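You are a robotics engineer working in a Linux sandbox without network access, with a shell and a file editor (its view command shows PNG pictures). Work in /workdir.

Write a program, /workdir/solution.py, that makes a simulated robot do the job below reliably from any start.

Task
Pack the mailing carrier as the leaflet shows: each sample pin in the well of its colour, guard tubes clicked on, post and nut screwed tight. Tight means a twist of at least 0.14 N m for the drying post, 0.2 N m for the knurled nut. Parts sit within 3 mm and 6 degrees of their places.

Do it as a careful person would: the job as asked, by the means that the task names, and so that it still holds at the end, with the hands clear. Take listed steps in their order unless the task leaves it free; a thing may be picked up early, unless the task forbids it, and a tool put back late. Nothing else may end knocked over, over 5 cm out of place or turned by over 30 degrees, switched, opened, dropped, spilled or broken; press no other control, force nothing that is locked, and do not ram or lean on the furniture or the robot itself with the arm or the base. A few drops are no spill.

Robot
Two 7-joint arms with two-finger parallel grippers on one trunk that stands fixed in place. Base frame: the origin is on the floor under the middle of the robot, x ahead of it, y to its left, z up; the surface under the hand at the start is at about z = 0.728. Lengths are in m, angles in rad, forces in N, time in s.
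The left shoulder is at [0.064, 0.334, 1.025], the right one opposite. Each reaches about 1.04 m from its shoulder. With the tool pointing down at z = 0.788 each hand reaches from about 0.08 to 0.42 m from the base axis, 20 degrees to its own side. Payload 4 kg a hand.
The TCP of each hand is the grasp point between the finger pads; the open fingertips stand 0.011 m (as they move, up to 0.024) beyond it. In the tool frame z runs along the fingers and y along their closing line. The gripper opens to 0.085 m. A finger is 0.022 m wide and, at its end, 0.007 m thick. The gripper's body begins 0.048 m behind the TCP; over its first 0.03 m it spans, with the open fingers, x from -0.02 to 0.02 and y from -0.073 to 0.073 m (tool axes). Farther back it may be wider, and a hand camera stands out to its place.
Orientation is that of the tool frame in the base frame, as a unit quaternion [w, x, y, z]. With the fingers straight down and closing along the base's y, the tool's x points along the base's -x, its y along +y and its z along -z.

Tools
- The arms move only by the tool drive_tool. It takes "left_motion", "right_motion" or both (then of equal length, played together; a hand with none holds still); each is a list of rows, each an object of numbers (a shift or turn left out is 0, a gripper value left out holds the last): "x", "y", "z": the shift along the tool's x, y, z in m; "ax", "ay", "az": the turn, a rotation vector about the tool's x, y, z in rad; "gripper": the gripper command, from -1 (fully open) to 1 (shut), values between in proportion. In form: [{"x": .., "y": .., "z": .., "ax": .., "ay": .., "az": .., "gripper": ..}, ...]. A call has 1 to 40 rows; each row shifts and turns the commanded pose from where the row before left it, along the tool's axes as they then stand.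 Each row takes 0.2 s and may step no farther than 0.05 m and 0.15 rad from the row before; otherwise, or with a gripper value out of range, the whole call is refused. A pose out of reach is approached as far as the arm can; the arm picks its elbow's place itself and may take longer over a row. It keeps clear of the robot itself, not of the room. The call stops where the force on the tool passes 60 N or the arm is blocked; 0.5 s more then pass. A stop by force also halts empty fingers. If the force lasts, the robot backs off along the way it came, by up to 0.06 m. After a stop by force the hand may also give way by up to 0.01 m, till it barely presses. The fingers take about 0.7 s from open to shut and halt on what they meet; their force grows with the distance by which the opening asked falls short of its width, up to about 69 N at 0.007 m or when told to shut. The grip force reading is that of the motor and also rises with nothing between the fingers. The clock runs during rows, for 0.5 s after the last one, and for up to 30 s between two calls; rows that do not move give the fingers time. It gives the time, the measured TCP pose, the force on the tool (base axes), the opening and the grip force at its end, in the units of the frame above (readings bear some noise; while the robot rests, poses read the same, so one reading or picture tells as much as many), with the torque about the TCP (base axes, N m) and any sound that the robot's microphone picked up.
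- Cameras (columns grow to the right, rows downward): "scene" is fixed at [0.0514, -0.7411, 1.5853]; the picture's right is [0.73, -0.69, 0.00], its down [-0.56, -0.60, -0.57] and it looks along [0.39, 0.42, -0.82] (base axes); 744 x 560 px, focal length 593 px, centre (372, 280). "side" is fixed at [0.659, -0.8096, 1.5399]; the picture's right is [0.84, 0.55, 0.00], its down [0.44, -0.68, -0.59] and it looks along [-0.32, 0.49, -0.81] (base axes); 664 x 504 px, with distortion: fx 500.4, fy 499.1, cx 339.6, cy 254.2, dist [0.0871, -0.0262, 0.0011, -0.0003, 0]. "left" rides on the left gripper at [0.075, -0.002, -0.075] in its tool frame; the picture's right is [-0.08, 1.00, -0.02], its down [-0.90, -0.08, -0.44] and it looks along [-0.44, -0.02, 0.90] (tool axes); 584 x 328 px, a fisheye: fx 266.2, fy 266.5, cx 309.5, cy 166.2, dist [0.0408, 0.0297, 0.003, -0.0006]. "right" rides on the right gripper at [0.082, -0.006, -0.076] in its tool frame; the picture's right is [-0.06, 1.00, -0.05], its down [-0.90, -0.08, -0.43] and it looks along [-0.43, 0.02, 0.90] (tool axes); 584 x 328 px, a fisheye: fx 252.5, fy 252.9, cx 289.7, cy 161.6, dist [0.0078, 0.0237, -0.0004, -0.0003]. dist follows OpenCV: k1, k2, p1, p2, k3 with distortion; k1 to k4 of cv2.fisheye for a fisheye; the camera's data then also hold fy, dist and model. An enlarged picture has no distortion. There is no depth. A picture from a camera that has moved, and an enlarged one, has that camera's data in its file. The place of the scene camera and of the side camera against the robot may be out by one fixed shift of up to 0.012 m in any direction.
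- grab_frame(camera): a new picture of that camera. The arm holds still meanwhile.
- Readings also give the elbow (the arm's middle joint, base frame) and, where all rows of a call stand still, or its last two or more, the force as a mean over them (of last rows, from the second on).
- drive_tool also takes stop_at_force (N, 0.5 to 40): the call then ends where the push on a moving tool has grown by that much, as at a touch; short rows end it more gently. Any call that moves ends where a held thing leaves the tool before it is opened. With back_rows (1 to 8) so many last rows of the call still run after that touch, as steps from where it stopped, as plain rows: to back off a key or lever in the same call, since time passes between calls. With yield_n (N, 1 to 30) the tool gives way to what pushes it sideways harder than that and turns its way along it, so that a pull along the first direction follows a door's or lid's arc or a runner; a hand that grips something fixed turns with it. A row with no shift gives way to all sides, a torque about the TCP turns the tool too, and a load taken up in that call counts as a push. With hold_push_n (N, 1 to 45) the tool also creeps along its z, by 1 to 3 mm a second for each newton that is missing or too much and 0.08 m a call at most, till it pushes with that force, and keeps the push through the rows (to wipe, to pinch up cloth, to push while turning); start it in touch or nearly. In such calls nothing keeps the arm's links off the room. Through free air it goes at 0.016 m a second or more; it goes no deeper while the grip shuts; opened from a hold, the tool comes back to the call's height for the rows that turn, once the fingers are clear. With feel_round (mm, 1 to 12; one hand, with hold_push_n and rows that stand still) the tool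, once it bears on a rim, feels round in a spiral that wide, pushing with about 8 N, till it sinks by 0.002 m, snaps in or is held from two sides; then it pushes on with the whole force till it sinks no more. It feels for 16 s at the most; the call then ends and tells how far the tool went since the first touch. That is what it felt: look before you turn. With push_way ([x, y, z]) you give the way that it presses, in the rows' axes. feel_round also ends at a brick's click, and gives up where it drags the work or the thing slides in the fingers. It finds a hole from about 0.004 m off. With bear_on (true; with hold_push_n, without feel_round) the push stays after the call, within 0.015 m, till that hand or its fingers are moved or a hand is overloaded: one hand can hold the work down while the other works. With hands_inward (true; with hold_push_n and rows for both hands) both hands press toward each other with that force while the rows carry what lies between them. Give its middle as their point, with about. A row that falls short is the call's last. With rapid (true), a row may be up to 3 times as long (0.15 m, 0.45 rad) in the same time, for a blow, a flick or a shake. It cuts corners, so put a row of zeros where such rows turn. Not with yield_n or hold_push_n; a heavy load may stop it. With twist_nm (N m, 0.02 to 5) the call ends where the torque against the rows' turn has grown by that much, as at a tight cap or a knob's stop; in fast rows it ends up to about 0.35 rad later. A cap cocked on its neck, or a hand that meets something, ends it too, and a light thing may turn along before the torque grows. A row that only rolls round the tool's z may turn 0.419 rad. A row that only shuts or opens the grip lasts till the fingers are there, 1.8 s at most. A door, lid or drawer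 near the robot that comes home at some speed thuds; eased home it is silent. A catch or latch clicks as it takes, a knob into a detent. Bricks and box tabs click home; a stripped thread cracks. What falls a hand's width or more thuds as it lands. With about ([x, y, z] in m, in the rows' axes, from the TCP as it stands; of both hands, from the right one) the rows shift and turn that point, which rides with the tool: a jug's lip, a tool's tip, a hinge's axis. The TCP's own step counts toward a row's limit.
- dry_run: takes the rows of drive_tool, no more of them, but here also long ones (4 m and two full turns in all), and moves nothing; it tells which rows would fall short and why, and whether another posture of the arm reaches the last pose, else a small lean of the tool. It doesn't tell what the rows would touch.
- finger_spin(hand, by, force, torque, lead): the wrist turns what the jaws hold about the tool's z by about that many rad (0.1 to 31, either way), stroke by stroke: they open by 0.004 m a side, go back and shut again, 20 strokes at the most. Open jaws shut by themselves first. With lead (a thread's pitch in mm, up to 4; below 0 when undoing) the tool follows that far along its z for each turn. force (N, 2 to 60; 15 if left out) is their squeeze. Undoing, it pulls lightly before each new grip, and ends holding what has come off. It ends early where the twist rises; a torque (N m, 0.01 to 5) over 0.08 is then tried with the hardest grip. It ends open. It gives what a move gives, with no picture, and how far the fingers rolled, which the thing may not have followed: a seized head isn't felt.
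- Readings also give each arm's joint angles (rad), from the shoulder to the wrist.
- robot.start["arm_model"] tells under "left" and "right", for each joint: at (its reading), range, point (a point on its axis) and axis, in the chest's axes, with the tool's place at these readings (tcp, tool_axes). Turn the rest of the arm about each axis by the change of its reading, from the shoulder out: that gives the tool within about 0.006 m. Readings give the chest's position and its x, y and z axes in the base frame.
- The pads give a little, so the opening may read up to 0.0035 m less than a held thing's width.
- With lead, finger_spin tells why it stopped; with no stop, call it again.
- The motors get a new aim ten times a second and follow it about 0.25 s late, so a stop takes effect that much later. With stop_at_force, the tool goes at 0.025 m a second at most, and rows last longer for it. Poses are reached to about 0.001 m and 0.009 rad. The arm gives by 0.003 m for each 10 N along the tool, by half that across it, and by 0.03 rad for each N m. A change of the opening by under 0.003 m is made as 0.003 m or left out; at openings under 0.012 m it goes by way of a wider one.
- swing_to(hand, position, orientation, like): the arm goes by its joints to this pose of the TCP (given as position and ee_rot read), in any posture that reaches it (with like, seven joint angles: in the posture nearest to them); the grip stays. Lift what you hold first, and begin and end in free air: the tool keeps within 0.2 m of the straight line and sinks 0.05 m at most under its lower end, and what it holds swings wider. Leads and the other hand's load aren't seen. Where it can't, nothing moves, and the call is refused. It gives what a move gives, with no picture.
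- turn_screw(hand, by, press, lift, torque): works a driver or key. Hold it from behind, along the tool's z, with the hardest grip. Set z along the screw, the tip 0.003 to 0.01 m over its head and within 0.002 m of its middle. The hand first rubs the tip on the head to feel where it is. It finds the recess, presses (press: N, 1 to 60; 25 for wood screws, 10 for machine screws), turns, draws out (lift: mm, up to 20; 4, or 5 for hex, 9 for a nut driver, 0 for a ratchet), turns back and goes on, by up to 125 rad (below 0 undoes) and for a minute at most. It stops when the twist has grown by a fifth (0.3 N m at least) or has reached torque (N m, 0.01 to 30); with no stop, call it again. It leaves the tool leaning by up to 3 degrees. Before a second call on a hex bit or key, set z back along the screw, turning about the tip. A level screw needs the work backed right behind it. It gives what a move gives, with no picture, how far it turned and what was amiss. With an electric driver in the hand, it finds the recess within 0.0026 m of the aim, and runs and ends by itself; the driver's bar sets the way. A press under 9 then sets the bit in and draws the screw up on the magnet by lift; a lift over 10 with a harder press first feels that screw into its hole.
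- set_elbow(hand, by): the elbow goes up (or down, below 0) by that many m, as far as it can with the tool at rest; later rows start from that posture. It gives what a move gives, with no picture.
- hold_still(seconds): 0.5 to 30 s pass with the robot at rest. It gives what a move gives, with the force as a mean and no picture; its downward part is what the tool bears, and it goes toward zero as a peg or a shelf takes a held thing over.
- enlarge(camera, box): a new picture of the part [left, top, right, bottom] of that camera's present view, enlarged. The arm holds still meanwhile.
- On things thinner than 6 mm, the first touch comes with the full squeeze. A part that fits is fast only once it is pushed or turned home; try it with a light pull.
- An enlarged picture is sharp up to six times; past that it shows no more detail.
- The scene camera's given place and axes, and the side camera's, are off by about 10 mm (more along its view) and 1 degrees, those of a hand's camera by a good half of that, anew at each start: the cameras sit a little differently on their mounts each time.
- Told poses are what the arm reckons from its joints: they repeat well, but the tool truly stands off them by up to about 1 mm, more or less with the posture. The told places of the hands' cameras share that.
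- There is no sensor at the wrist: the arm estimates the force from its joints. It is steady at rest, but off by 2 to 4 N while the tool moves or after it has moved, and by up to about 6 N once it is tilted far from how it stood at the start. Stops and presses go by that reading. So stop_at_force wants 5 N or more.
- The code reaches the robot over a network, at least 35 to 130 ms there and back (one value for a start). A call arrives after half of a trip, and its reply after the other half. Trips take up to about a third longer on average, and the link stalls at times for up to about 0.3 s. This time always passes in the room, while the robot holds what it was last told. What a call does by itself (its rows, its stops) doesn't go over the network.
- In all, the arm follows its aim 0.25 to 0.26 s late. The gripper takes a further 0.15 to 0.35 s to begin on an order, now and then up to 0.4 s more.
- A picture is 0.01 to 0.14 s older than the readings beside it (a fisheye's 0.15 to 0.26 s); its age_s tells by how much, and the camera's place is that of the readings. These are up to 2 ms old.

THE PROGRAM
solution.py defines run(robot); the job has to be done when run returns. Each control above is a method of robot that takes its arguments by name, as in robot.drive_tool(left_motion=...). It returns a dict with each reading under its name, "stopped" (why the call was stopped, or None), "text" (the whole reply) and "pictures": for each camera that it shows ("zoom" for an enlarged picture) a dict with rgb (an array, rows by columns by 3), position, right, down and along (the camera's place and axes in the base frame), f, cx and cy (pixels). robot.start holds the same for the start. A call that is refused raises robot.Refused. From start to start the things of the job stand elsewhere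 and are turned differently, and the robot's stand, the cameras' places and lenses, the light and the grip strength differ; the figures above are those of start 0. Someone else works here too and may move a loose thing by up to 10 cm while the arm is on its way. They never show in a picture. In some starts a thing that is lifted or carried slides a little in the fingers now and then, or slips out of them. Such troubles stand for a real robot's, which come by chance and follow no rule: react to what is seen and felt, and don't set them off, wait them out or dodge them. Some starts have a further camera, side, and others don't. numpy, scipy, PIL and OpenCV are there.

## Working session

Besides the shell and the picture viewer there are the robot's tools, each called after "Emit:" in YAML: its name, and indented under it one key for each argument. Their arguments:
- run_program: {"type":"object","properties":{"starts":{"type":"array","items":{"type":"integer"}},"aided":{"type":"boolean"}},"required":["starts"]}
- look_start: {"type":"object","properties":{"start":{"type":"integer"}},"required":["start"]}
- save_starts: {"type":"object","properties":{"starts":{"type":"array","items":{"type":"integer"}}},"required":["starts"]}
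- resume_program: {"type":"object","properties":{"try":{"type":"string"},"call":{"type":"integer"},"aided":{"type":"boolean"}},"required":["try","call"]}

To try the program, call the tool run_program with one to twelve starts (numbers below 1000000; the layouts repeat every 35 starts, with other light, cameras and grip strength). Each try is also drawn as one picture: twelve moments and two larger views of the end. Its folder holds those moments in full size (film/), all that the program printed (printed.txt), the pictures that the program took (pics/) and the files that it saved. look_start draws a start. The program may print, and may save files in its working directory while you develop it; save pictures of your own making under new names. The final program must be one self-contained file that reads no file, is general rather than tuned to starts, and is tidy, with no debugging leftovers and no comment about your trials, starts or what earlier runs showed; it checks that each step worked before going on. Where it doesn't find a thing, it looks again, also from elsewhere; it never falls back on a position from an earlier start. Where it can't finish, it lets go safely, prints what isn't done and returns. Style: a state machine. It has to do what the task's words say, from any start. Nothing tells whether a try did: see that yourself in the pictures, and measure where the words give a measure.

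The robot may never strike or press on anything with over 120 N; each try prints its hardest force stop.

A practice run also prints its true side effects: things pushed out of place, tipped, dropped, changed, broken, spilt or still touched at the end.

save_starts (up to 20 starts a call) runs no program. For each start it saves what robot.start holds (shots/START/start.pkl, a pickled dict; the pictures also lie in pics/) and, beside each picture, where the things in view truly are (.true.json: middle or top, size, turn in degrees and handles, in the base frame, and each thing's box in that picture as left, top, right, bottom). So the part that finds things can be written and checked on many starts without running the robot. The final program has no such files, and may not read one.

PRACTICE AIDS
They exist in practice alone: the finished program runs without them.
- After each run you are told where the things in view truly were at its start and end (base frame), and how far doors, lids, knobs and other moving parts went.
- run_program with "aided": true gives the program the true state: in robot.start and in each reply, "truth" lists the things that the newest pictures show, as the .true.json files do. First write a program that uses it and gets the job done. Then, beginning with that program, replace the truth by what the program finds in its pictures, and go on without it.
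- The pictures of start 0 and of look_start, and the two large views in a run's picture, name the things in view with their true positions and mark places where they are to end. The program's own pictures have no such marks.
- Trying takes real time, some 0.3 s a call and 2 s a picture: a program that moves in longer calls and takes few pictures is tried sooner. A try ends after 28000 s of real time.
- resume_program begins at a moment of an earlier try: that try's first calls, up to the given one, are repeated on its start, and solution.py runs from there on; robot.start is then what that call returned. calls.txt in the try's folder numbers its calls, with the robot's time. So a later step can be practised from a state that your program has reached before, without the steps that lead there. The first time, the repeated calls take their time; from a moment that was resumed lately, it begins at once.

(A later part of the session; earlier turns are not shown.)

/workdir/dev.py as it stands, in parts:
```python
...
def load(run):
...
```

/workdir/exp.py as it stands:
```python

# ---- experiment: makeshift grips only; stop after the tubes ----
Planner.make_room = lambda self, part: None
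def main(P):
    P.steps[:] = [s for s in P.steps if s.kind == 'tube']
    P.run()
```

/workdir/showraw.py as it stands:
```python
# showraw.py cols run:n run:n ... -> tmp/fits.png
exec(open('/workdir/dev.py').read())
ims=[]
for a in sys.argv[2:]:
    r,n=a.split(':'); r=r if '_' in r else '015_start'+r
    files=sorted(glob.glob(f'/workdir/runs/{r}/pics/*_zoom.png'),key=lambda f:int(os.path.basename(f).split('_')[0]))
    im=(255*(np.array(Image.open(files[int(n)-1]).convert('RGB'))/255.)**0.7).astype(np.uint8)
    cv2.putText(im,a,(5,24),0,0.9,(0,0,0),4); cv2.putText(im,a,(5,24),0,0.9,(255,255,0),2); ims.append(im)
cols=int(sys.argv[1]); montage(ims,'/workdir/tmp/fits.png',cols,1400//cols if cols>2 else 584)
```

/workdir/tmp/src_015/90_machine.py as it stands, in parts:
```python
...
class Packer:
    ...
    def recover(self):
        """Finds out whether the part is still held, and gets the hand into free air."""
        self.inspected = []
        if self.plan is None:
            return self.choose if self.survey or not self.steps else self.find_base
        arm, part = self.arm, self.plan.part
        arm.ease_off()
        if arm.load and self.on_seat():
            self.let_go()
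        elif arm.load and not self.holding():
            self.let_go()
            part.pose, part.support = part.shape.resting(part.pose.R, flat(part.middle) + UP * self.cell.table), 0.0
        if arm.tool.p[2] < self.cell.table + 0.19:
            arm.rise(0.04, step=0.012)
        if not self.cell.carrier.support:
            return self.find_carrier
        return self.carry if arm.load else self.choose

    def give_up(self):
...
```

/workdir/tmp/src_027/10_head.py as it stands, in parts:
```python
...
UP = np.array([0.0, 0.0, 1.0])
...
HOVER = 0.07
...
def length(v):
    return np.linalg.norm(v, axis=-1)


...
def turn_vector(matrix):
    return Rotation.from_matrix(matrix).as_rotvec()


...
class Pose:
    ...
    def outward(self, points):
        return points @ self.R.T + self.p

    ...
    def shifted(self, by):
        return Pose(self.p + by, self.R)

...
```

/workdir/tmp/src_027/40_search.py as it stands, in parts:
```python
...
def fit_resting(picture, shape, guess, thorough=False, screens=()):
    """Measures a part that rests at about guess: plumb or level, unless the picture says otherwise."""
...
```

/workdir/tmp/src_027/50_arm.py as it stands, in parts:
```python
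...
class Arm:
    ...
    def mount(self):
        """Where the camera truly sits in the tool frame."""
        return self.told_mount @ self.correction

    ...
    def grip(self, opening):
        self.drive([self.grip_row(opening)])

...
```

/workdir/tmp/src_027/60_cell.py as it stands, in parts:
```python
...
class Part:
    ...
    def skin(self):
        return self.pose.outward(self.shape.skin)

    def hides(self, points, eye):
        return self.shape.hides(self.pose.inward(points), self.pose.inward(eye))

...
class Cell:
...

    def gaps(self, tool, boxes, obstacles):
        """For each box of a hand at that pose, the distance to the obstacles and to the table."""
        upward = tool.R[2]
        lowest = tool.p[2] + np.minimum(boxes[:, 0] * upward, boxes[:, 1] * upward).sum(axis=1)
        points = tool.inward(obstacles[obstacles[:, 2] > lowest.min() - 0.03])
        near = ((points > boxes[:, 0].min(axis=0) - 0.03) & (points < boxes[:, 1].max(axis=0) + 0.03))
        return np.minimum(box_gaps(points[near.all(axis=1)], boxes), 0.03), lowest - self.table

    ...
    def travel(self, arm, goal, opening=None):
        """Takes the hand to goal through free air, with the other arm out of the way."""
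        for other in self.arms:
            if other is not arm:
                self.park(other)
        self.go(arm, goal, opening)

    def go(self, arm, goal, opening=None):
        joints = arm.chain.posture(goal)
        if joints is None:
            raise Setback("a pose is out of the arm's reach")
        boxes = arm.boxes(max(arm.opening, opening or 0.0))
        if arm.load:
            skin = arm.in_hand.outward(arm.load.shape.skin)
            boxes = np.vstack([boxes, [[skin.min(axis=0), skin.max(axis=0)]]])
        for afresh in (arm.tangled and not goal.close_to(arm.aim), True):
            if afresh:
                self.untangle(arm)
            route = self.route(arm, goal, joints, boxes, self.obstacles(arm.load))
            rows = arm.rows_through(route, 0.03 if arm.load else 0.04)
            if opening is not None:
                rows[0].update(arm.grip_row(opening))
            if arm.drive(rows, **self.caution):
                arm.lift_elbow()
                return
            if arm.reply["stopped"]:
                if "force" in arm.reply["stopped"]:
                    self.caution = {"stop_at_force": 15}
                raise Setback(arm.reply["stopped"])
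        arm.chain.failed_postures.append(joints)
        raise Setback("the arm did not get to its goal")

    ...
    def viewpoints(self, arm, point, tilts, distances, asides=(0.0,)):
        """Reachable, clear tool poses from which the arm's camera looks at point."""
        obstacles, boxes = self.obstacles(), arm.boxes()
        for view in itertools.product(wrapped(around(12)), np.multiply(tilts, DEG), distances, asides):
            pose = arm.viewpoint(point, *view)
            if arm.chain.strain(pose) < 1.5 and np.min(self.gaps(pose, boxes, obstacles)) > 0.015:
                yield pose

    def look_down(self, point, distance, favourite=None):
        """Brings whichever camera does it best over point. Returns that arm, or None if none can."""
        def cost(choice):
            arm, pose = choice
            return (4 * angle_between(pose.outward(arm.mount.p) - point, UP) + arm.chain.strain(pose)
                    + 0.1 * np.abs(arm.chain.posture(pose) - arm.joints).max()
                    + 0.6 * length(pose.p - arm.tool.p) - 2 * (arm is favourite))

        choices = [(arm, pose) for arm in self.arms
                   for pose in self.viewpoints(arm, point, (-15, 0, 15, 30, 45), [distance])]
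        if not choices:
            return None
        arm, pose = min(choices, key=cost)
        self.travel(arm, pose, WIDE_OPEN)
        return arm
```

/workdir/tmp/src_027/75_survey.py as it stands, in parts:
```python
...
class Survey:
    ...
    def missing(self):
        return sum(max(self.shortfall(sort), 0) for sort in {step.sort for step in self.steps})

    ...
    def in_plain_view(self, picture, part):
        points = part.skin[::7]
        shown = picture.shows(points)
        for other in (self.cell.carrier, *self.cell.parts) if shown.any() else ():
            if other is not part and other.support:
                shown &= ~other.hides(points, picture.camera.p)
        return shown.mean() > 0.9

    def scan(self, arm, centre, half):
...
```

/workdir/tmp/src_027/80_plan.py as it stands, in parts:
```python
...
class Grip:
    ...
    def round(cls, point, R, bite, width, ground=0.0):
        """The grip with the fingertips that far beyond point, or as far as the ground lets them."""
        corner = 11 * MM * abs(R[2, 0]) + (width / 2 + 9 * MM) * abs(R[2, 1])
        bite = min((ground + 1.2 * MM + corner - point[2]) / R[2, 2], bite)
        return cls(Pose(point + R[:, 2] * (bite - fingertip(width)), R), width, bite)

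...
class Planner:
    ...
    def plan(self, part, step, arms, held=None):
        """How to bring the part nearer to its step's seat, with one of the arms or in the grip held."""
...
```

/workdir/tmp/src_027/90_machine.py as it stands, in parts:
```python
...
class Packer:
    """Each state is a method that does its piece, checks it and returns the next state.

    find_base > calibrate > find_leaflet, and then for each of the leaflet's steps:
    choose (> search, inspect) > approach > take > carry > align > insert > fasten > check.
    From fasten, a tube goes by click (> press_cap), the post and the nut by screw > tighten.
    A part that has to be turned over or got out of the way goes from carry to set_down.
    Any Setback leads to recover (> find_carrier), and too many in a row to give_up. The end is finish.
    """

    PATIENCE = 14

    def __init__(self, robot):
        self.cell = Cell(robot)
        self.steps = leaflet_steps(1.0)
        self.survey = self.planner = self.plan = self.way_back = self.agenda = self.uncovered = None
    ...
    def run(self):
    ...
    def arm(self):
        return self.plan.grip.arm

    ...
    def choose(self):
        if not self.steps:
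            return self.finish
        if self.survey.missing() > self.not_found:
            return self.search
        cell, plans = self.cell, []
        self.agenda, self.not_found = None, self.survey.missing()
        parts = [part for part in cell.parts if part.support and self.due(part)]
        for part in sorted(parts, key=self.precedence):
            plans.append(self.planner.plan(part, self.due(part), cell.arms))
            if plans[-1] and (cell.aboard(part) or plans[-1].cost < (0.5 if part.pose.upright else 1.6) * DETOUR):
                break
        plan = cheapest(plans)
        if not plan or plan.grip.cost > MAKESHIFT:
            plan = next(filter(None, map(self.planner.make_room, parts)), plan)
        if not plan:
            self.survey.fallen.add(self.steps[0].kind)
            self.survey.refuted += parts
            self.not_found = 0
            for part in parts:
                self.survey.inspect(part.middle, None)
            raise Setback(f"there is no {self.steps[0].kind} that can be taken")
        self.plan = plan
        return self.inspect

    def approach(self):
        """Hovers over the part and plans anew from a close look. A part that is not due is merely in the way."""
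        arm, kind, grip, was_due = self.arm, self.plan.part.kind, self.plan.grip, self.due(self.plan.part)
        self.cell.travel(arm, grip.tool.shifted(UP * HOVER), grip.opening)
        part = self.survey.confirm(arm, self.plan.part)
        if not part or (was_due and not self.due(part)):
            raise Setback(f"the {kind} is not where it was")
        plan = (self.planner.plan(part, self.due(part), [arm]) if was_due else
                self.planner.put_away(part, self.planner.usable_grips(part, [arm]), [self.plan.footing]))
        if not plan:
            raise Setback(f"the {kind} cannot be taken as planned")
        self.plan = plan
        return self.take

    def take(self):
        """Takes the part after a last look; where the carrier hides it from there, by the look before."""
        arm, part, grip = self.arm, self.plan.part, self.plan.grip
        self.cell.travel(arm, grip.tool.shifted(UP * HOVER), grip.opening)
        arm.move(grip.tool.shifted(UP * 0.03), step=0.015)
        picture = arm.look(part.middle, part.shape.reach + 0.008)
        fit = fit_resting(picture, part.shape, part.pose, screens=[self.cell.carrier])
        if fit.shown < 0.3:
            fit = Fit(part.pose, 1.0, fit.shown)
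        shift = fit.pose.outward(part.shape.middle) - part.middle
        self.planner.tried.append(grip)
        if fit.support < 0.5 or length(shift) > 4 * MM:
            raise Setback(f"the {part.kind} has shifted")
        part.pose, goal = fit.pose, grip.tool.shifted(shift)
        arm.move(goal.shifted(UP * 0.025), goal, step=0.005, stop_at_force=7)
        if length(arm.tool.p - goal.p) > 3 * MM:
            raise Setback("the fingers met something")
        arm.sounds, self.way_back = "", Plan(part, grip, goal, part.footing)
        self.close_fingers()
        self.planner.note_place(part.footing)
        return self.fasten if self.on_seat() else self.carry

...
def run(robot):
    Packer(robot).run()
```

View /workdir/runs/028_start34/film.png

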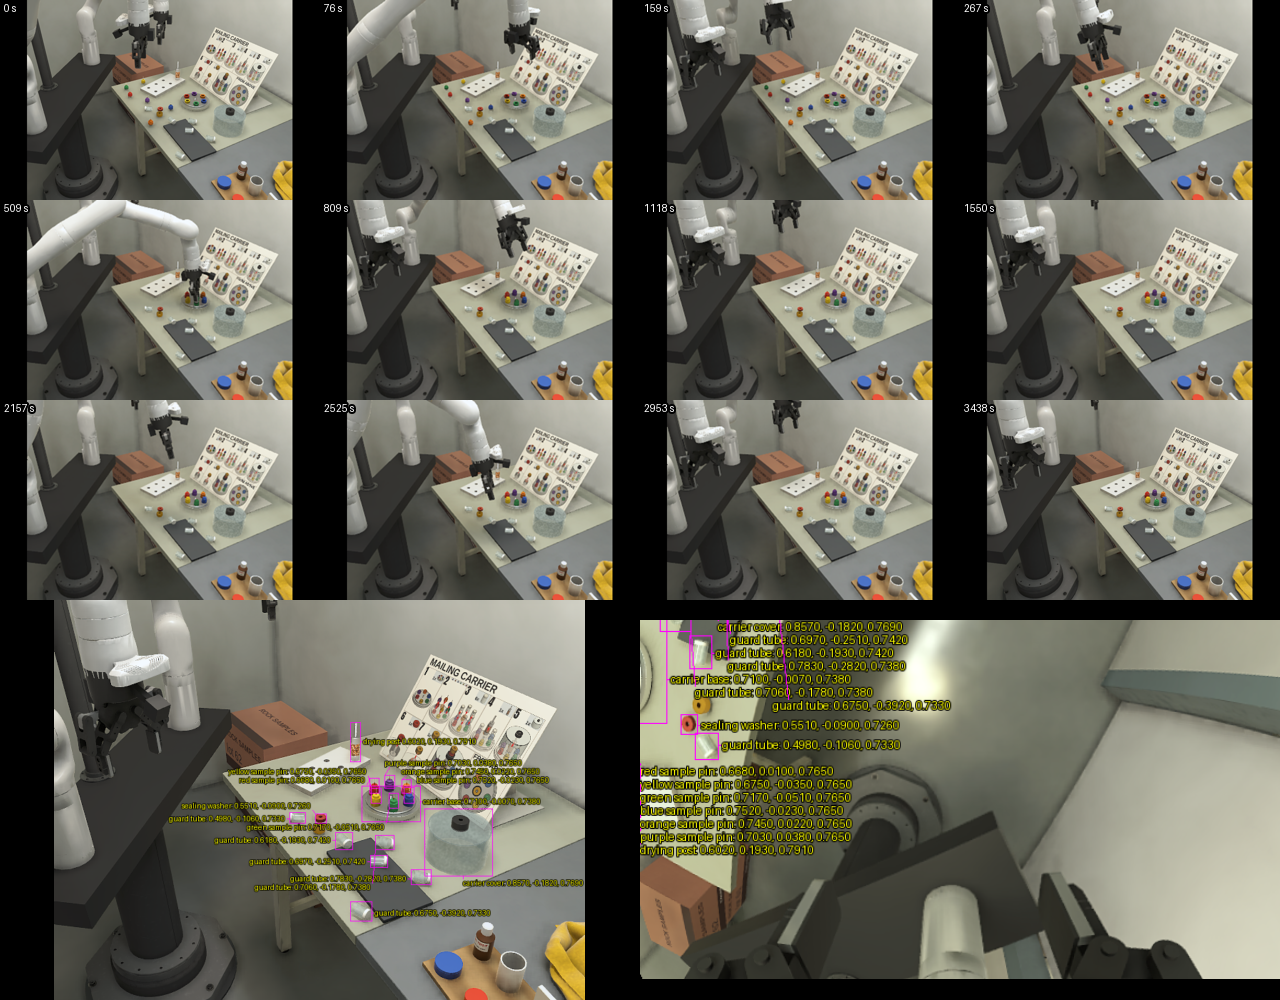

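View /workdir/runs/028_start30/film.png

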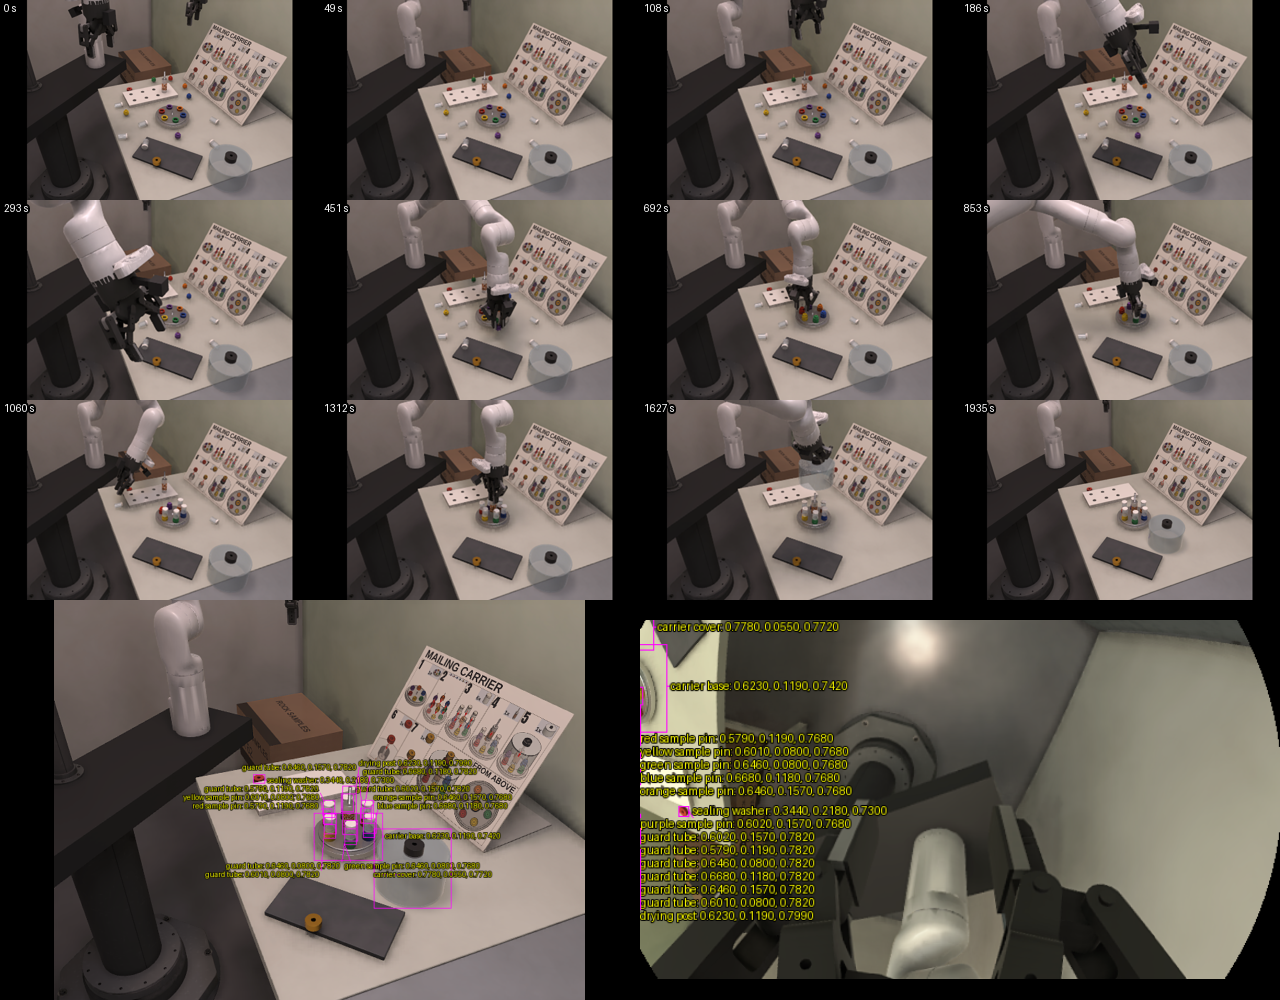

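```bash
cd /workdir && n=$(ls runs/028_start30/pics/*_zoom.png | wc -l); echo $n; python3 showraw.py 8 $(for i in $(seq $((n-95)) 2 $n); do echo 028_start30:$i; done); cat hooks.py | cut -c1-220 | head -70
```

```text
403


# ---- dev hooks ----
import pickle, time, traceback
np.set_printoptions(precision=4, suppress=True, linewidth=200)
PICS = []
_look = Arm.look
def _logged_look(self, point, radius):
    pic = _look(self, point, radius)
    if pic is not None:
        d = {k: v for k, v in pic.data.items() if k != 'rgb'}
        PICS.append(dict(n=self.robot.last_zoom, side=self.side, data=d, cam=(pic.camera.p, pic.camera.R), tool=(pic.tool.p, pic.tool.R), opening=float(self.opening), point=point, radius=radius,
                         by=[f.name for f in traceback.extract_stack()[-5:-1]]))
        pic.n = self.robot.last_zoom
    return pic
Arm.look = _logged_look
class Spy:
    def __init__(s, robot):
        s._r = robot; s.start = robot.start; s.Refused = robot.Refused; s.n = 0; s.t = 0; s.real = {}; s.log = open('spy.txt', 'w'); s.last_zoom = 0; s.truth = robot.start.get('truth')
    def __getattr__(s, name):
        def call(**kw):
            t = time.time(); s.n += 1
            try: r = getattr(s._r, name)(**kw)
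            except s.Refused as e:
                print(s.n, name, 'REFUSED', e, file=s.log, flush=True); raise
            s.real[name] = s.real.get(name, 0) + time.time() - t; s.t = r.get('time', s.t)
            if r.get('truth'): s.truth = r['truth']
            if 'zoom' in r['pictures']: s.last_zoom += 1
            h = kw.get('hand') or kw.get('camera') or ('left' if 'left_motion' in kw else 'right')
            by = [f.name for f in traceback.extract_stack()[-7:-2] if f.name not in ('drive', 'move', '_logged_look', 'wrapper', 'run', 'main', 'settle', 'go', '<module>', '_run_code')][-3:]
            args = {k: (len(v) if k.endswith('motion') else v) for k, v in kw.items() if k not in ('hand', 'camera', 'like', 'orientation')}
            if h + '_position' in r:
                extra = [l for l in r['text'].split('\n') if not l.startswith(('left_', 'right_', 'chest', 'time', 'truth')) and 'joints allow' not in l]
                info = f"p {r[h+'_position']} F {r[h+'_force']} M {r[h+'_moment']} w {r[h+'_opening']} {r[h+'_finger_force']} q {np.round(r[h+'_joint angles'],1).tolist()} {extra or ''}"
            else: info = f'pic {s.last_zoom}'
            print(s.n, s.t, '/'.join(by), name, h[0], args, info, file=s.log, flush=True)
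            return r
        return call
def finish_dev(robot, t0, extra=None):
    pickle.dump((PICS, extra), open('pics.pkl', 'wb'))
    print('real', round(time.time() - t0), {k: round(v) for k, v in robot.real.items()}, 'cpu', round(time.process_time()))

SPY = None
def DEBUG(*a):
    print('   #', *[np.round(x, 2) if isinstance(x, (float, np.ndarray, np.floating)) else x for x in a], file=SPY.log, flush=True)
FITS = []
_fit_pose = fit_pose
def fit_pose(picture, shape, guess, play, axes=np.eye(3), **kw):
    f = _fit_pose(picture, shape, guess, play, axes, **kw)
    st = [x.name for x in traceback.extract_stack()]
    if 'scan' not in st and 'spot_carrier' not in st and picture is not None:
        by = [n for n in st if hasattr(Packer, n)][-1]
        d = (f.pose.outward(shape.middle) - guess.outward(shape.middle)) @ axes / MM
        if all(g['n'] != picture.n or g['support'] < f.support - 0.03 for g in FITS[-30:]):
            DEBUG('fit', by, 'pic', picture.n, 'sup', f.support, 'shown', f.shown, 'moved', d, 'deg', angle_between(f.pose.axis, guess.axis) / DEG)
        FITS.append(dict(n=picture.n, by=by, lathes=[(l.outside, l.bore, l.at) for l in shape.lathes], pose=(f.pose.p, f.pose.R), guess=(guess.p, guess.R), support=f.support))
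    return f
_plan = Planner.plan
def _logged_plan(self, part, *a):
    t = time.process_time(); p = _plan(self, part, *a)
    DEBUG('plan', part.kind, part.well, np.round(part.middle * 1e3), part.pose.axis, p and f"{p.grip.arm.side} tilt {round(np.arcsin(p.grip.tool.R[2,0]) / DEG)} w {round(p.grip.opening * 1e3)} cost {p.grip.cost:.1f} {p.c
    return p
Planner.plan = _logged_plan
_scan = Survey.scan
def scan(self, *a):
    def names(): return {(p.kind[0:2] + str('' if p.well is None else p.well), bool(p.support), tuple(np.round(p.middle * 1e3).astype(int).tolist()), round(p.support, 2)) for p in self.cell.parts}
    def only(A, B): return [(x[0], x[2], x[3]) for x in A if not any(x[:2] == y[:2] and length(np.subtract(x[2], y[2])) < 8 for y in B)]
    A = names(); _scan(self, *a); B = names()
    if only(A, B) or only(B, A): DEBUG('scan pic', SPY.last_zoom, 'gone', only(A, B), 'new', only(B, A), 'missing', self.missing())
Survey.scan = scan
```

View /workdir/tmp/fits.png

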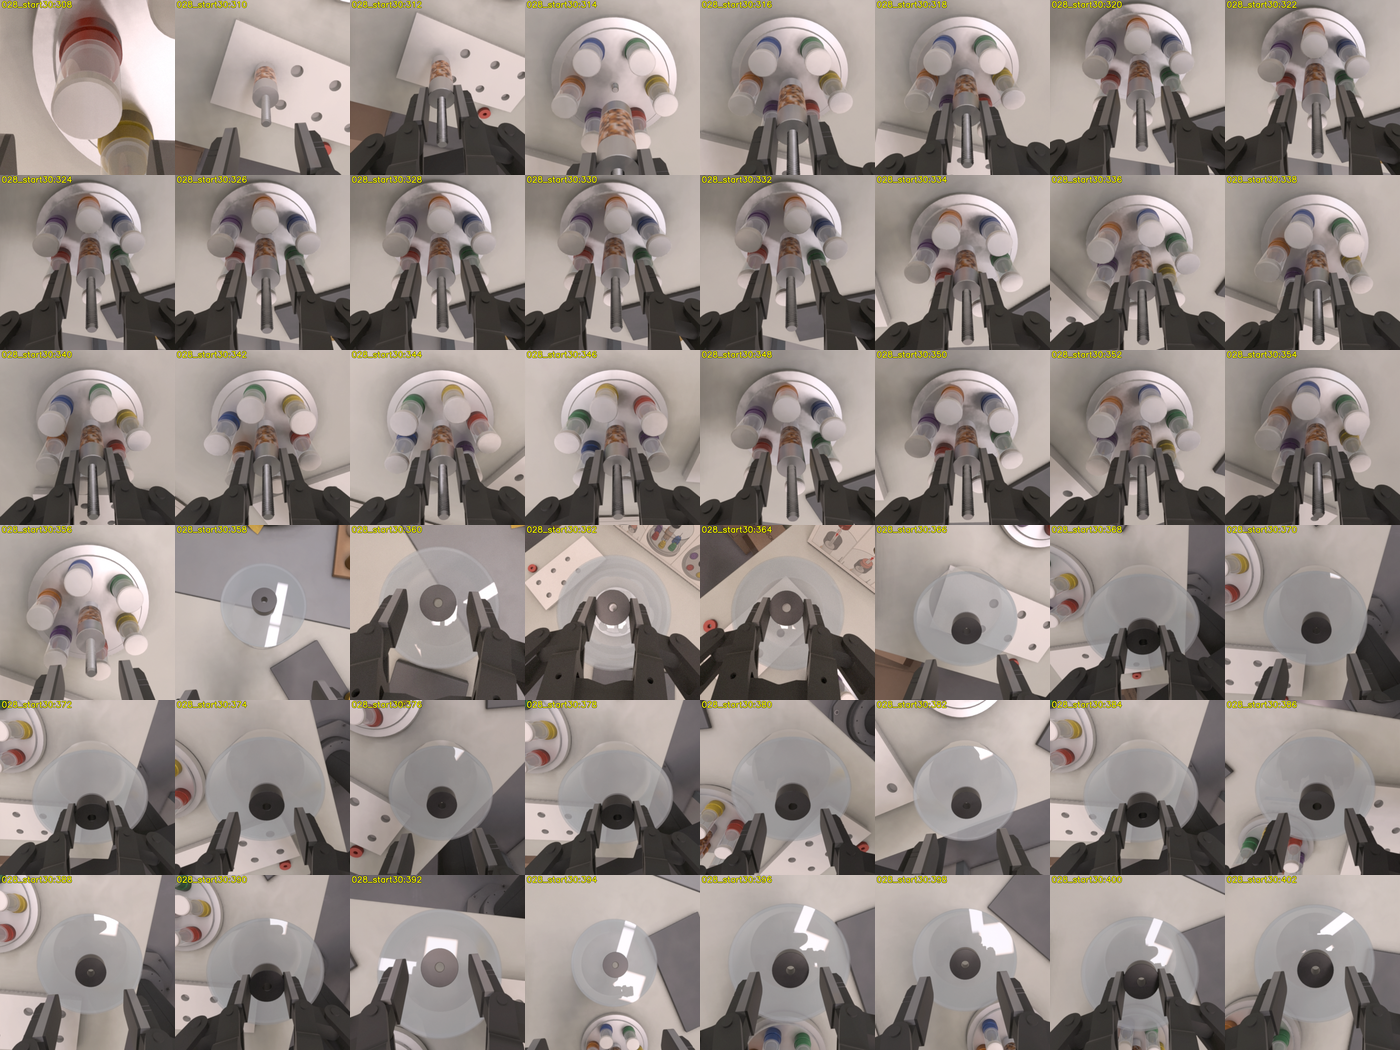

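```bash
cd /workdir && python3 - <<'E'
import glob,json,os,numpy as np,subprocess
files=sorted(glob.glob('runs/028_start24/pics/*_zoom.json'),key=lambda f:int(os.path.basename(f).split('_')[0]))
T=np.array([0.538,-0.452,0.739]); out=[]
for n,f in enumerate(files,1):
    d=json.load(open(f)); v=T-np.array(d['position']); x,y,z=(v@np.array(d[k]) for k in('right','down','along'))
    u,w=d['f']*x/z+d['cx'],d['f']*y/z+d['cy']
    if 200<u<384 and 200<w<384 and z/d['f']<0.0006: out.append((n,round(z/d['f']*1e3,2),np.round(-v,2).tolist()))
print(len(files),len(out)); print([o for o in out if o[1]<0.25]); print([o[0] for o in out if o[1]>=0.25])
sel=[o[0] for o in out if o[1]<0.25][:6]+[o[0] for o in out if o[1]>=0.25][:4]
subprocess.run(['python3','showraw.py','5']+[f'028_start24:{n}' for n in sel]); os.rename('tmp/fits.png','tmp/f24.png')
n=len(glob.glob('runs/028_start28/pics/*_zoom.json')); print(n)
subprocess.run(['python3','showraw.py','8']+[f'028_start28:{i}' for i in range(n-39,n+1)])
E
```

```text
598 20
[(226, np.float64(0.16), [0.05, 0.0, 0.18]), (246, np.float64(0.16), [0.05, 0.0, 0.19]), (250, np.float64(0.16), [0.05, 0.0, 0.19]), (377, np.float64(0.16), [0.05, 0.0, 0.19]), (489, np.float64(0.16), [0.05, 0.0, 0.18])]
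[225, 245, 247, 249, 251, 318, 321, 376, 378, 430, 433, 488, 490, 542, 545]
411
```

View /workdir/tmp/f24.png

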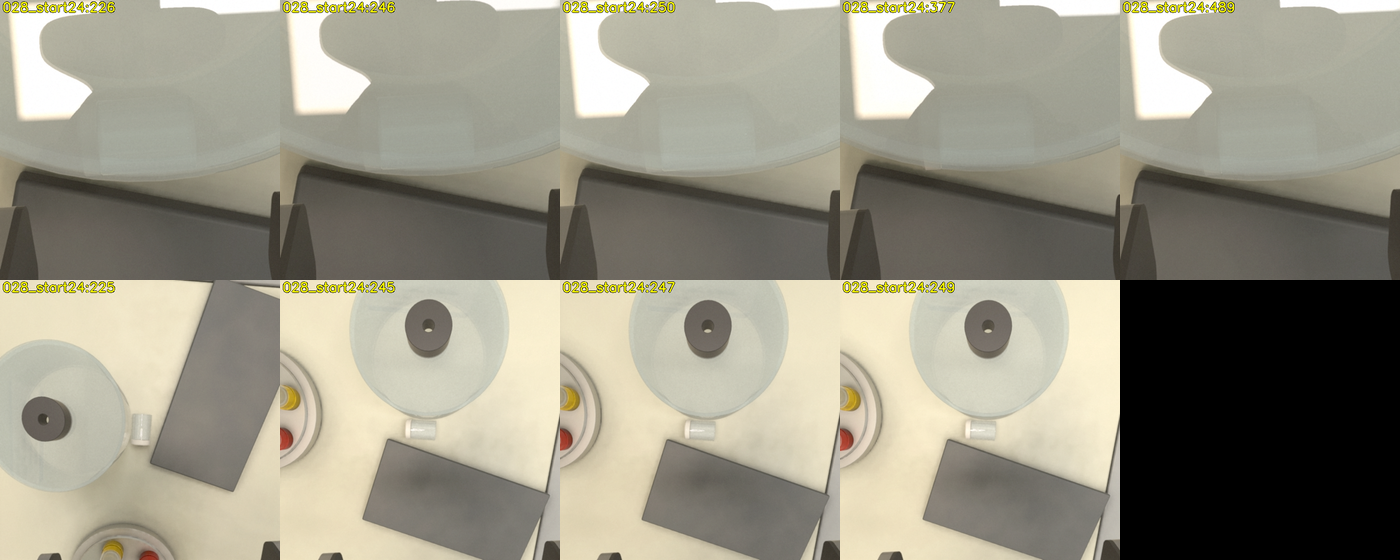

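View /workdir/tmp/fits.png

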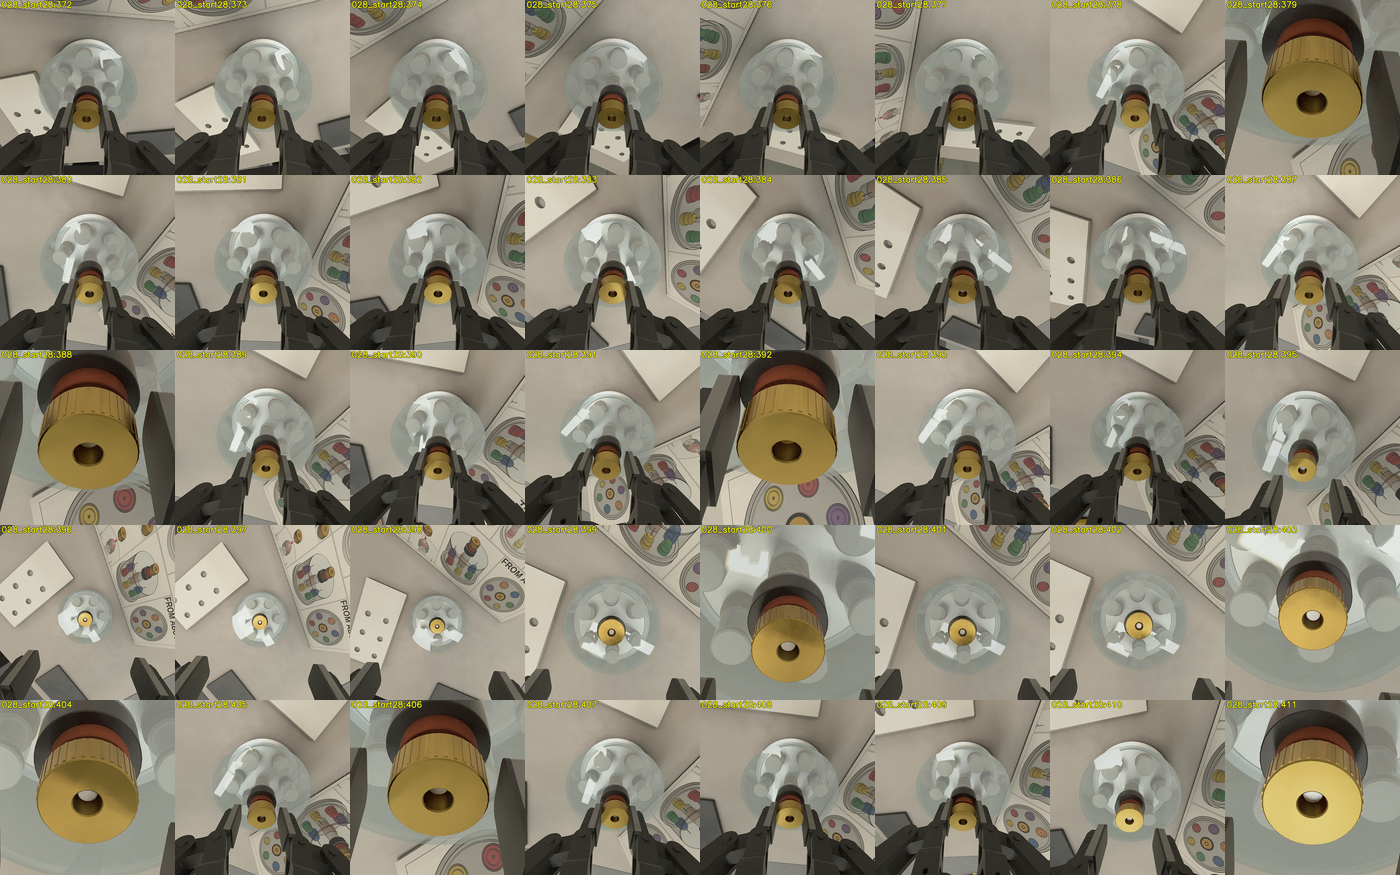

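```bash
cd /workdir && python3 - <<'E'
def sub(p,old,new):
    s=open(p).read(); assert s.count(old)==1,(p,old); open(p,'w').write(s.replace(old,new))
c='src/60_cell.py'; m='src/90_machine.py'; v='src/75_survey.py'
sub(c,'''    def gaps(self, tool, boxes, obstacles):
''','''    def screens(self, part):
        """The things that may stand between a camera and the part."""
        return [self.carrier] + [other for other in self.parts if other is not part and other.support]

    def share_in_view(self, part, eye):
        points = part.skin[::7]
        return 1 - np.any([screen.hides(points, eye) for screen in self.screens(part)], axis=0).mean()

    def gaps(self, tool, boxes, obstacles):
''')
sub(c,'''    def look_down(self, point, distance, favourite=None):
''','''    def vantage(self, arm, part, wish):
        """The tool pose wished for or, if the part is hidden from there, the nearest one from which it shows."""
        def shows(pose):
            return self.share_in_view(part, pose.outward(arm.mount.p)) > (0.7 if pose is wish else 0.95)

        poses = () if shows(wish) else self.viewpoints(arm, part.middle, (0, 20, 40), (0.2, 0.26))
        return min(filter(shows, poses), default=wish,
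                   key=lambda pose: length(turn_vector(wish.R.T @ pose.R)) + 10 * length(pose.p - part.middle))

    def look_down(self, point, distance, favourite=None):
''')
sub(v,'''        points = part.skin[::7]
        shown = picture.shows(points)
        for other in (self.cell.carrier, *self.cell.parts) if shown.any() else ():
            if other is not part and other.support:
                shown &= ~other.hides(points, picture.camera.p)
        return shown.mean() > 0.9
''','''        return picture.shows(part.skin[::7]).mean() + self.cell.share_in_view(part, picture.camera.p) > 1.9
''')
sub(m,'''        self.cell.travel(arm, grip.tool.shifted(UP * HOVER), grip.opening)
        part = self.survey.confirm''','''        self.cell.travel(arm, self.cell.vantage(arm, self.plan.part, grip.tool.shifted(UP * HOVER)), grip.opening)
        part = self.survey.confirm''')
sub(m,'where the carrier hides it from there, by the look before.','if it is hidden from there, by the look before.')
sub(m,'''        fit = fit_resting(picture, part.shape, part.pose, screens=[self.cell.carrier])
        if fit.shown''','''        fit = fit_resting(picture, part.shape, part.pose, screens=self.cell.screens(part))
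        if fit.shown''')
sub(m,'''            return self.finish
        if self.survey.missing()''','''            return self.finish
        if not self.cell.carrier.support:
            return self.find_carrier
        if self.survey.missing()''')
sub(m,'''        if arm.load:
            return self.carry
        return self.choose if self.cell.carrier.support or not self.steps else self.find_carrier
''','''        return self.carry if arm.load else self.choose
''')
sub(m,'''    choose (> search, inspect) >''','''    choose (> find_carrier, search, inspect) >''')
sub(m,'''leads to recover (> find_carrier), and''','''leads to recover, and''')
E
cat tmp/randplan.py; sed -n 71,140p hooks.py | cut -c1-200
```

```text
exec(open('/workdir/offline.py').read())
L=pickle.load(open('tmp/layouts.pkl','rb')); N=int(sys.argv[1])
def tag(p): return f"{p.part.kind[0]}{p.grip.arm.side[0].upper()}{np.arcsin(p.grip.tool.R[2,0])/DEG:.0f}"+('M' if p.grip.cost>MAKESHIFT else '')
for k in map(int,sys.argv[2:]):
    rng=np.random.default_rng(k); res={}
    for it in range(N):
        P=state(*L[k]); cell=P.cell; P.survey.inspect=lambda *a:None; P.survey.missing=lambda:0
        kind=['tube','tube','pin','nut','washer'][it%5]; B=cell.carrier.pose.p; al=P.survey.along*np.sign(P.survey.along[1]); ah=np.cross(al,UP)
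        work=np.array([p.middle for p in cell.parts]); cand=[p for p in cell.parts if p.kind==kind]
        if not cand: continue
        part=cand[0]; mine=next(s for s in P.steps if s.sort==part.sort)
        obs=cKDTree(flat(np.vstack([cell.clutter,cell.carrier.skin]+[p.skin for p in cell.parts if p.kind in('cover','post','nut','washer') and p is not part])))
        for _ in range(999):
            u=rng.uniform(((work-B)@al).min()-.02,((work-B)@al).max()); v=rng.uniform(-.1,.18); spot=B+u*al+v*ah
            R=turn_onto(UP,heading(rng.uniform(0,6.28))) if kind=='tube' else np.eye(3); part.pose=part.shape.resting(R,spot)
            g=obs.query(flat(part.skin))[0].min(); sheet=((P.survey.sheet-B)@ah).min()
            d=min(length(flat(spot-a.chain.shoulder)) for a in cell.arms)
            onplate=depth_within(cell.clutter[length(flat(cell.clutter-spot))<.09],spot,3)>0.02
            if g>0.015 and v<sheet-.035 and d<0.9 and not onplate and (d>0.7 or g<0.04) and length(spot-B)>0.09: break
        for st in list(P.steps):
            if st is mine or (st.kind!=kind and [s.kind for s in P.steps].index(st.kind)>P.steps.index(mine)): continue
            o=next((p for p in cell.parts if p.sort==st.sort and p is not part),None)
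            if o: P.planner.note_place(o.footing); cell.parts.remove(o)
            cell.carrier.shape=cell.carrier.shape.joined(P.survey.shapes[st.kind],st.seat); P.steps.remove(st)
        out=[]; t0=time.time()
        while len(out)<6:
            try: P.choose()
            except Setback as e: out.append('FAIL'); break
            pl=P.plan; out.append(tag(pl)); P.planner.note_place(pl.part.footing)
            if pl.step: break
            pl.part.pose=pl.goal@pl.grip.tool.inverse()@pl.part.pose
        s=' '.join(out); key='FAIL' if 'FAIL' in s or len(out)==6 else 'room' if any(o[0]!=kind[0] for o in out) else 'M' if 'M' in s else 'ok'
        res[key]=res.get(key,0)+1
        if key=='FAIL' or time.time()-t0>25: print('  ',k,it,kind,'uv',round(u,3),round(v,3),'sheet',round(sheet,3),'gap',round(g,3),'d',round(d,2),s,round(time.time()-t0),'s',flush=True)
    print(k,res,flush=True)
import sys
def _after(name, log):
    inner = getattr(Packer, name)
    def wrapper(self, *a):
        r = inner(self, *a); log(self, r, sys._getframe(1)); return r
    wrapper.__name__ = name; setattr(Packer, name, wrapper)
def _off(P): return (P.plan.part.pose.p - P.seat(P.plan.step)) / MM
_after('fasten', lambda P, r, f: DEBUG('inserted', P.plan.part.kind, _off(P)))
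_after('measure_fitted', lambda P, r, f: DEBUG('fitted', P.plan.part.kind, _off(P), angle_between(P.plan.part.pose.axis, UP) / DEG, 'carrier', P.cell.carrier.pose.p / MM, azimuth_of(P.cell.carrier.pos
_after('idle_twist', lambda P, r, f: DEBUG('idle []', r))
_after('measure_carrier', lambda P, r, f: f.f_code.co_name == 'tighten' and DEBUG('twist', f.f_locals['twists'][0], 'dragged', angle_between(f.f_locals['before'], P.cell.carrier.pose.R[:, 0]) / DEG, '
_sb = Setback.__init__
def _sb_init(self, text):
    DEBUG('SETBACK', text); Exception.__init__(self, f'[{SPY.n}] {text}')
Setback.__init__ = _sb_init
import io
class _Out(pickle.Pickler):
    def persistent_id(s, o):
        if isinstance(o, Spy): return 'SPY'
        if isinstance(o, type) and globals().get(o.__name__) is o and o.__module__ == Pose.__module__: return o.__name__
class _In(pickle.Unpickler):
    def persistent_load(s, k): return globals()[k]
def _keep(name):
    inner = getattr(Packer, name)
    def state(self):
        if SPY.n: _Out(open(f'state_{SPY.n}.pkl', 'wb')).dump((self, name))
        if SPY.t > LIMIT: raise RuntimeError('time limit')
        DEBUG('STATE', name)
        return inner(self)
    state.__name__ = name
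    setattr(Packer, name, state)
for _n in ('approach', 'align', 'recover'): _keep(_n)
LIMIT, RESUME = 3600, []
def run(robot):
    global SPY
    t0 = time.time(); SPY = Spy(robot)
    if RESUME:
        import base64, zlib
        r = robot.hold_still(seconds=0.5)
        n, (P, name) = min(((n, _In(io.BytesIO(zlib.decompress(base64.b64decode(b)))).load()) for n, b in RESUME),
                           key=lambda x: sum(length(a.tool.p - r[a.side + '_position']) for a in x[1][0].cell.arms))
        SPY.n = n + 1
        P.find_base = getattr(P, name); P.cell.__dict__.setdefault('caution', {}); P.survey.__dict__.setdefault('refuted', []); P.planner.__dict__.setdefault('tried', []); P.plan.grip.__dict__.setdefa
    else: P = Packer(SPY)
    try: main(P)
    except Exception: print(traceback.format_exc())
    c = P.cell
    print('sim', SPY.t, 'calls', SPY.n, end=' ')
    finish_dev(SPY, t0, P.survey and dict(scale=P.planner.mm / MM, base=(c.carrier.pose.p, c.carrier.pose.R), table=c.table, fits=FITS, edges=P.survey.edges, sheet=P.survey.sheet,
        hues=list(P.survey.hues.values()), parts=[(p.kind, p.well, p.pose.p, p.pose.R) for p in c.parts], free=P.planner.free_places))
def main(P): P.run()
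```

```bash
cd /workdir && wc -l src/*.py && cat build.sh && diff -r tmp/src_027 src | head -250
```

```text
   146 src/10_head.py
   158 src/20_shapes.py
   157 src/30_vision.py
   173 src/40_search.py
    70 src/45_stereo.py
   236 src/50_arm.py
   200 src/60_cell.py
    42 src/70_calib.py
   224 src/75_survey.py
   316 src/80_plan.py
   512 src/90_machine.py
  2234 total
#!/bin/bash
# build.sh final | dev | exp  [run call]...   (run call: embed those saved states, for resume_program)
cd /workdir
case $1 in final) cat src/*.py;; dev) cat src/*.py hooks.py;; exp) cat src/*.py hooks.py exp.py;; esac > solution.py
shift
while [ -n "$1" ]; do python3 -c "
import base64,zlib;print('RESUME.append(($2,',base64.b64encode(zlib.compress(open('runs/$1/state_$2.pkl','rb').read())),'))')" >> solution.py; shift; shift; done
python3 -c "import solution" && (python3 -m pyflakes solution.py 2>/dev/null | head); ls -la solution.py
diff -r tmp/src_027/60_cell.py src/60_cell.py
77a78,85
>     def screens(self, part):
>         """The things that may stand between a camera and the part."""
>         return [self.carrier] + [other for other in self.parts if other is not part and other.support]
> 
>     def share_in_view(self, part, eye):
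>         points = part.skin[::7]
>         return 1 - np.any([screen.hides(points, eye) for screen in self.screens(part)], axis=0).mean()
> 
165a174,182
> 
>     def vantage(self, arm, part, wish):
>         """The tool pose wished for or, if the part is hidden from there, the nearest one from which it shows."""
>         def shows(pose):
>             return self.share_in_view(part, pose.outward(arm.mount.p)) > (0.7 if pose is wish else 0.95)
> 
>         poses = () if shows(wish) else self.viewpoints(arm, part.middle, (0, 20, 40), (0.2, 0.26))
>         return min(filter(shows, poses), default=wish,
>                    key=lambda pose: length(turn_vector(wish.R.T @ pose.R)) + 10 * length(pose.p - part.middle))
diff -r tmp/src_027/75_survey.py src/75_survey.py
128,133c128
<         points = part.skin[::7]
<         shown = picture.shows(points)
<         for other in (self.cell.carrier, *self.cell.parts) if shown.any() else ():
<             if other is not part and other.support:
<                 shown &= ~other.hides(points, picture.camera.p)
<         return shown.mean() > 0.9
---
>         return picture.shows(part.skin[::7]).mean() + self.cell.share_in_view(part, picture.camera.p) > 1.9
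diff -r tmp/src_027/90_machine.py src/90_machine.py
9c9
<     choose (> search, inspect) > approach > take > carry > align > insert > fasten > check.
---
>     choose (> find_carrier, search, inspect) > approach > take > carry > align > insert > fasten > check.
12c12
<     Any Setback leads to recover (> find_carrier), and too many in a row to give_up. The end is finish.
---
>     Any Setback leads to recover, and too many in a row to give_up. The end is finish.
144a145,146
>         if not self.cell.carrier.support:
>             return self.find_carrier
170c172
<         self.cell.travel(arm, grip.tool.shifted(UP * HOVER), grip.opening)
---
>         self.cell.travel(arm, self.cell.vantage(arm, self.plan.part, grip.tool.shifted(UP * HOVER)), grip.opening)
182c184
<         """Takes the part after a last look; where the carrier hides it from there, by the look before."""
---
>         """Takes the part after a last look; if it is hidden from there, by the look before."""
187c189
<         fit = fit_resting(picture, part.shape, part.pose, screens=[self.cell.carrier])
---
>         fit = fit_resting(picture, part.shape, part.pose, screens=self.cell.screens(part))
490,492c492
<         if arm.load:
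<             return self.carry
<         return self.choose if self.cell.carrier.support or not self.steps else self.find_carrier
---
>         return self.carry if arm.load else self.choose
```

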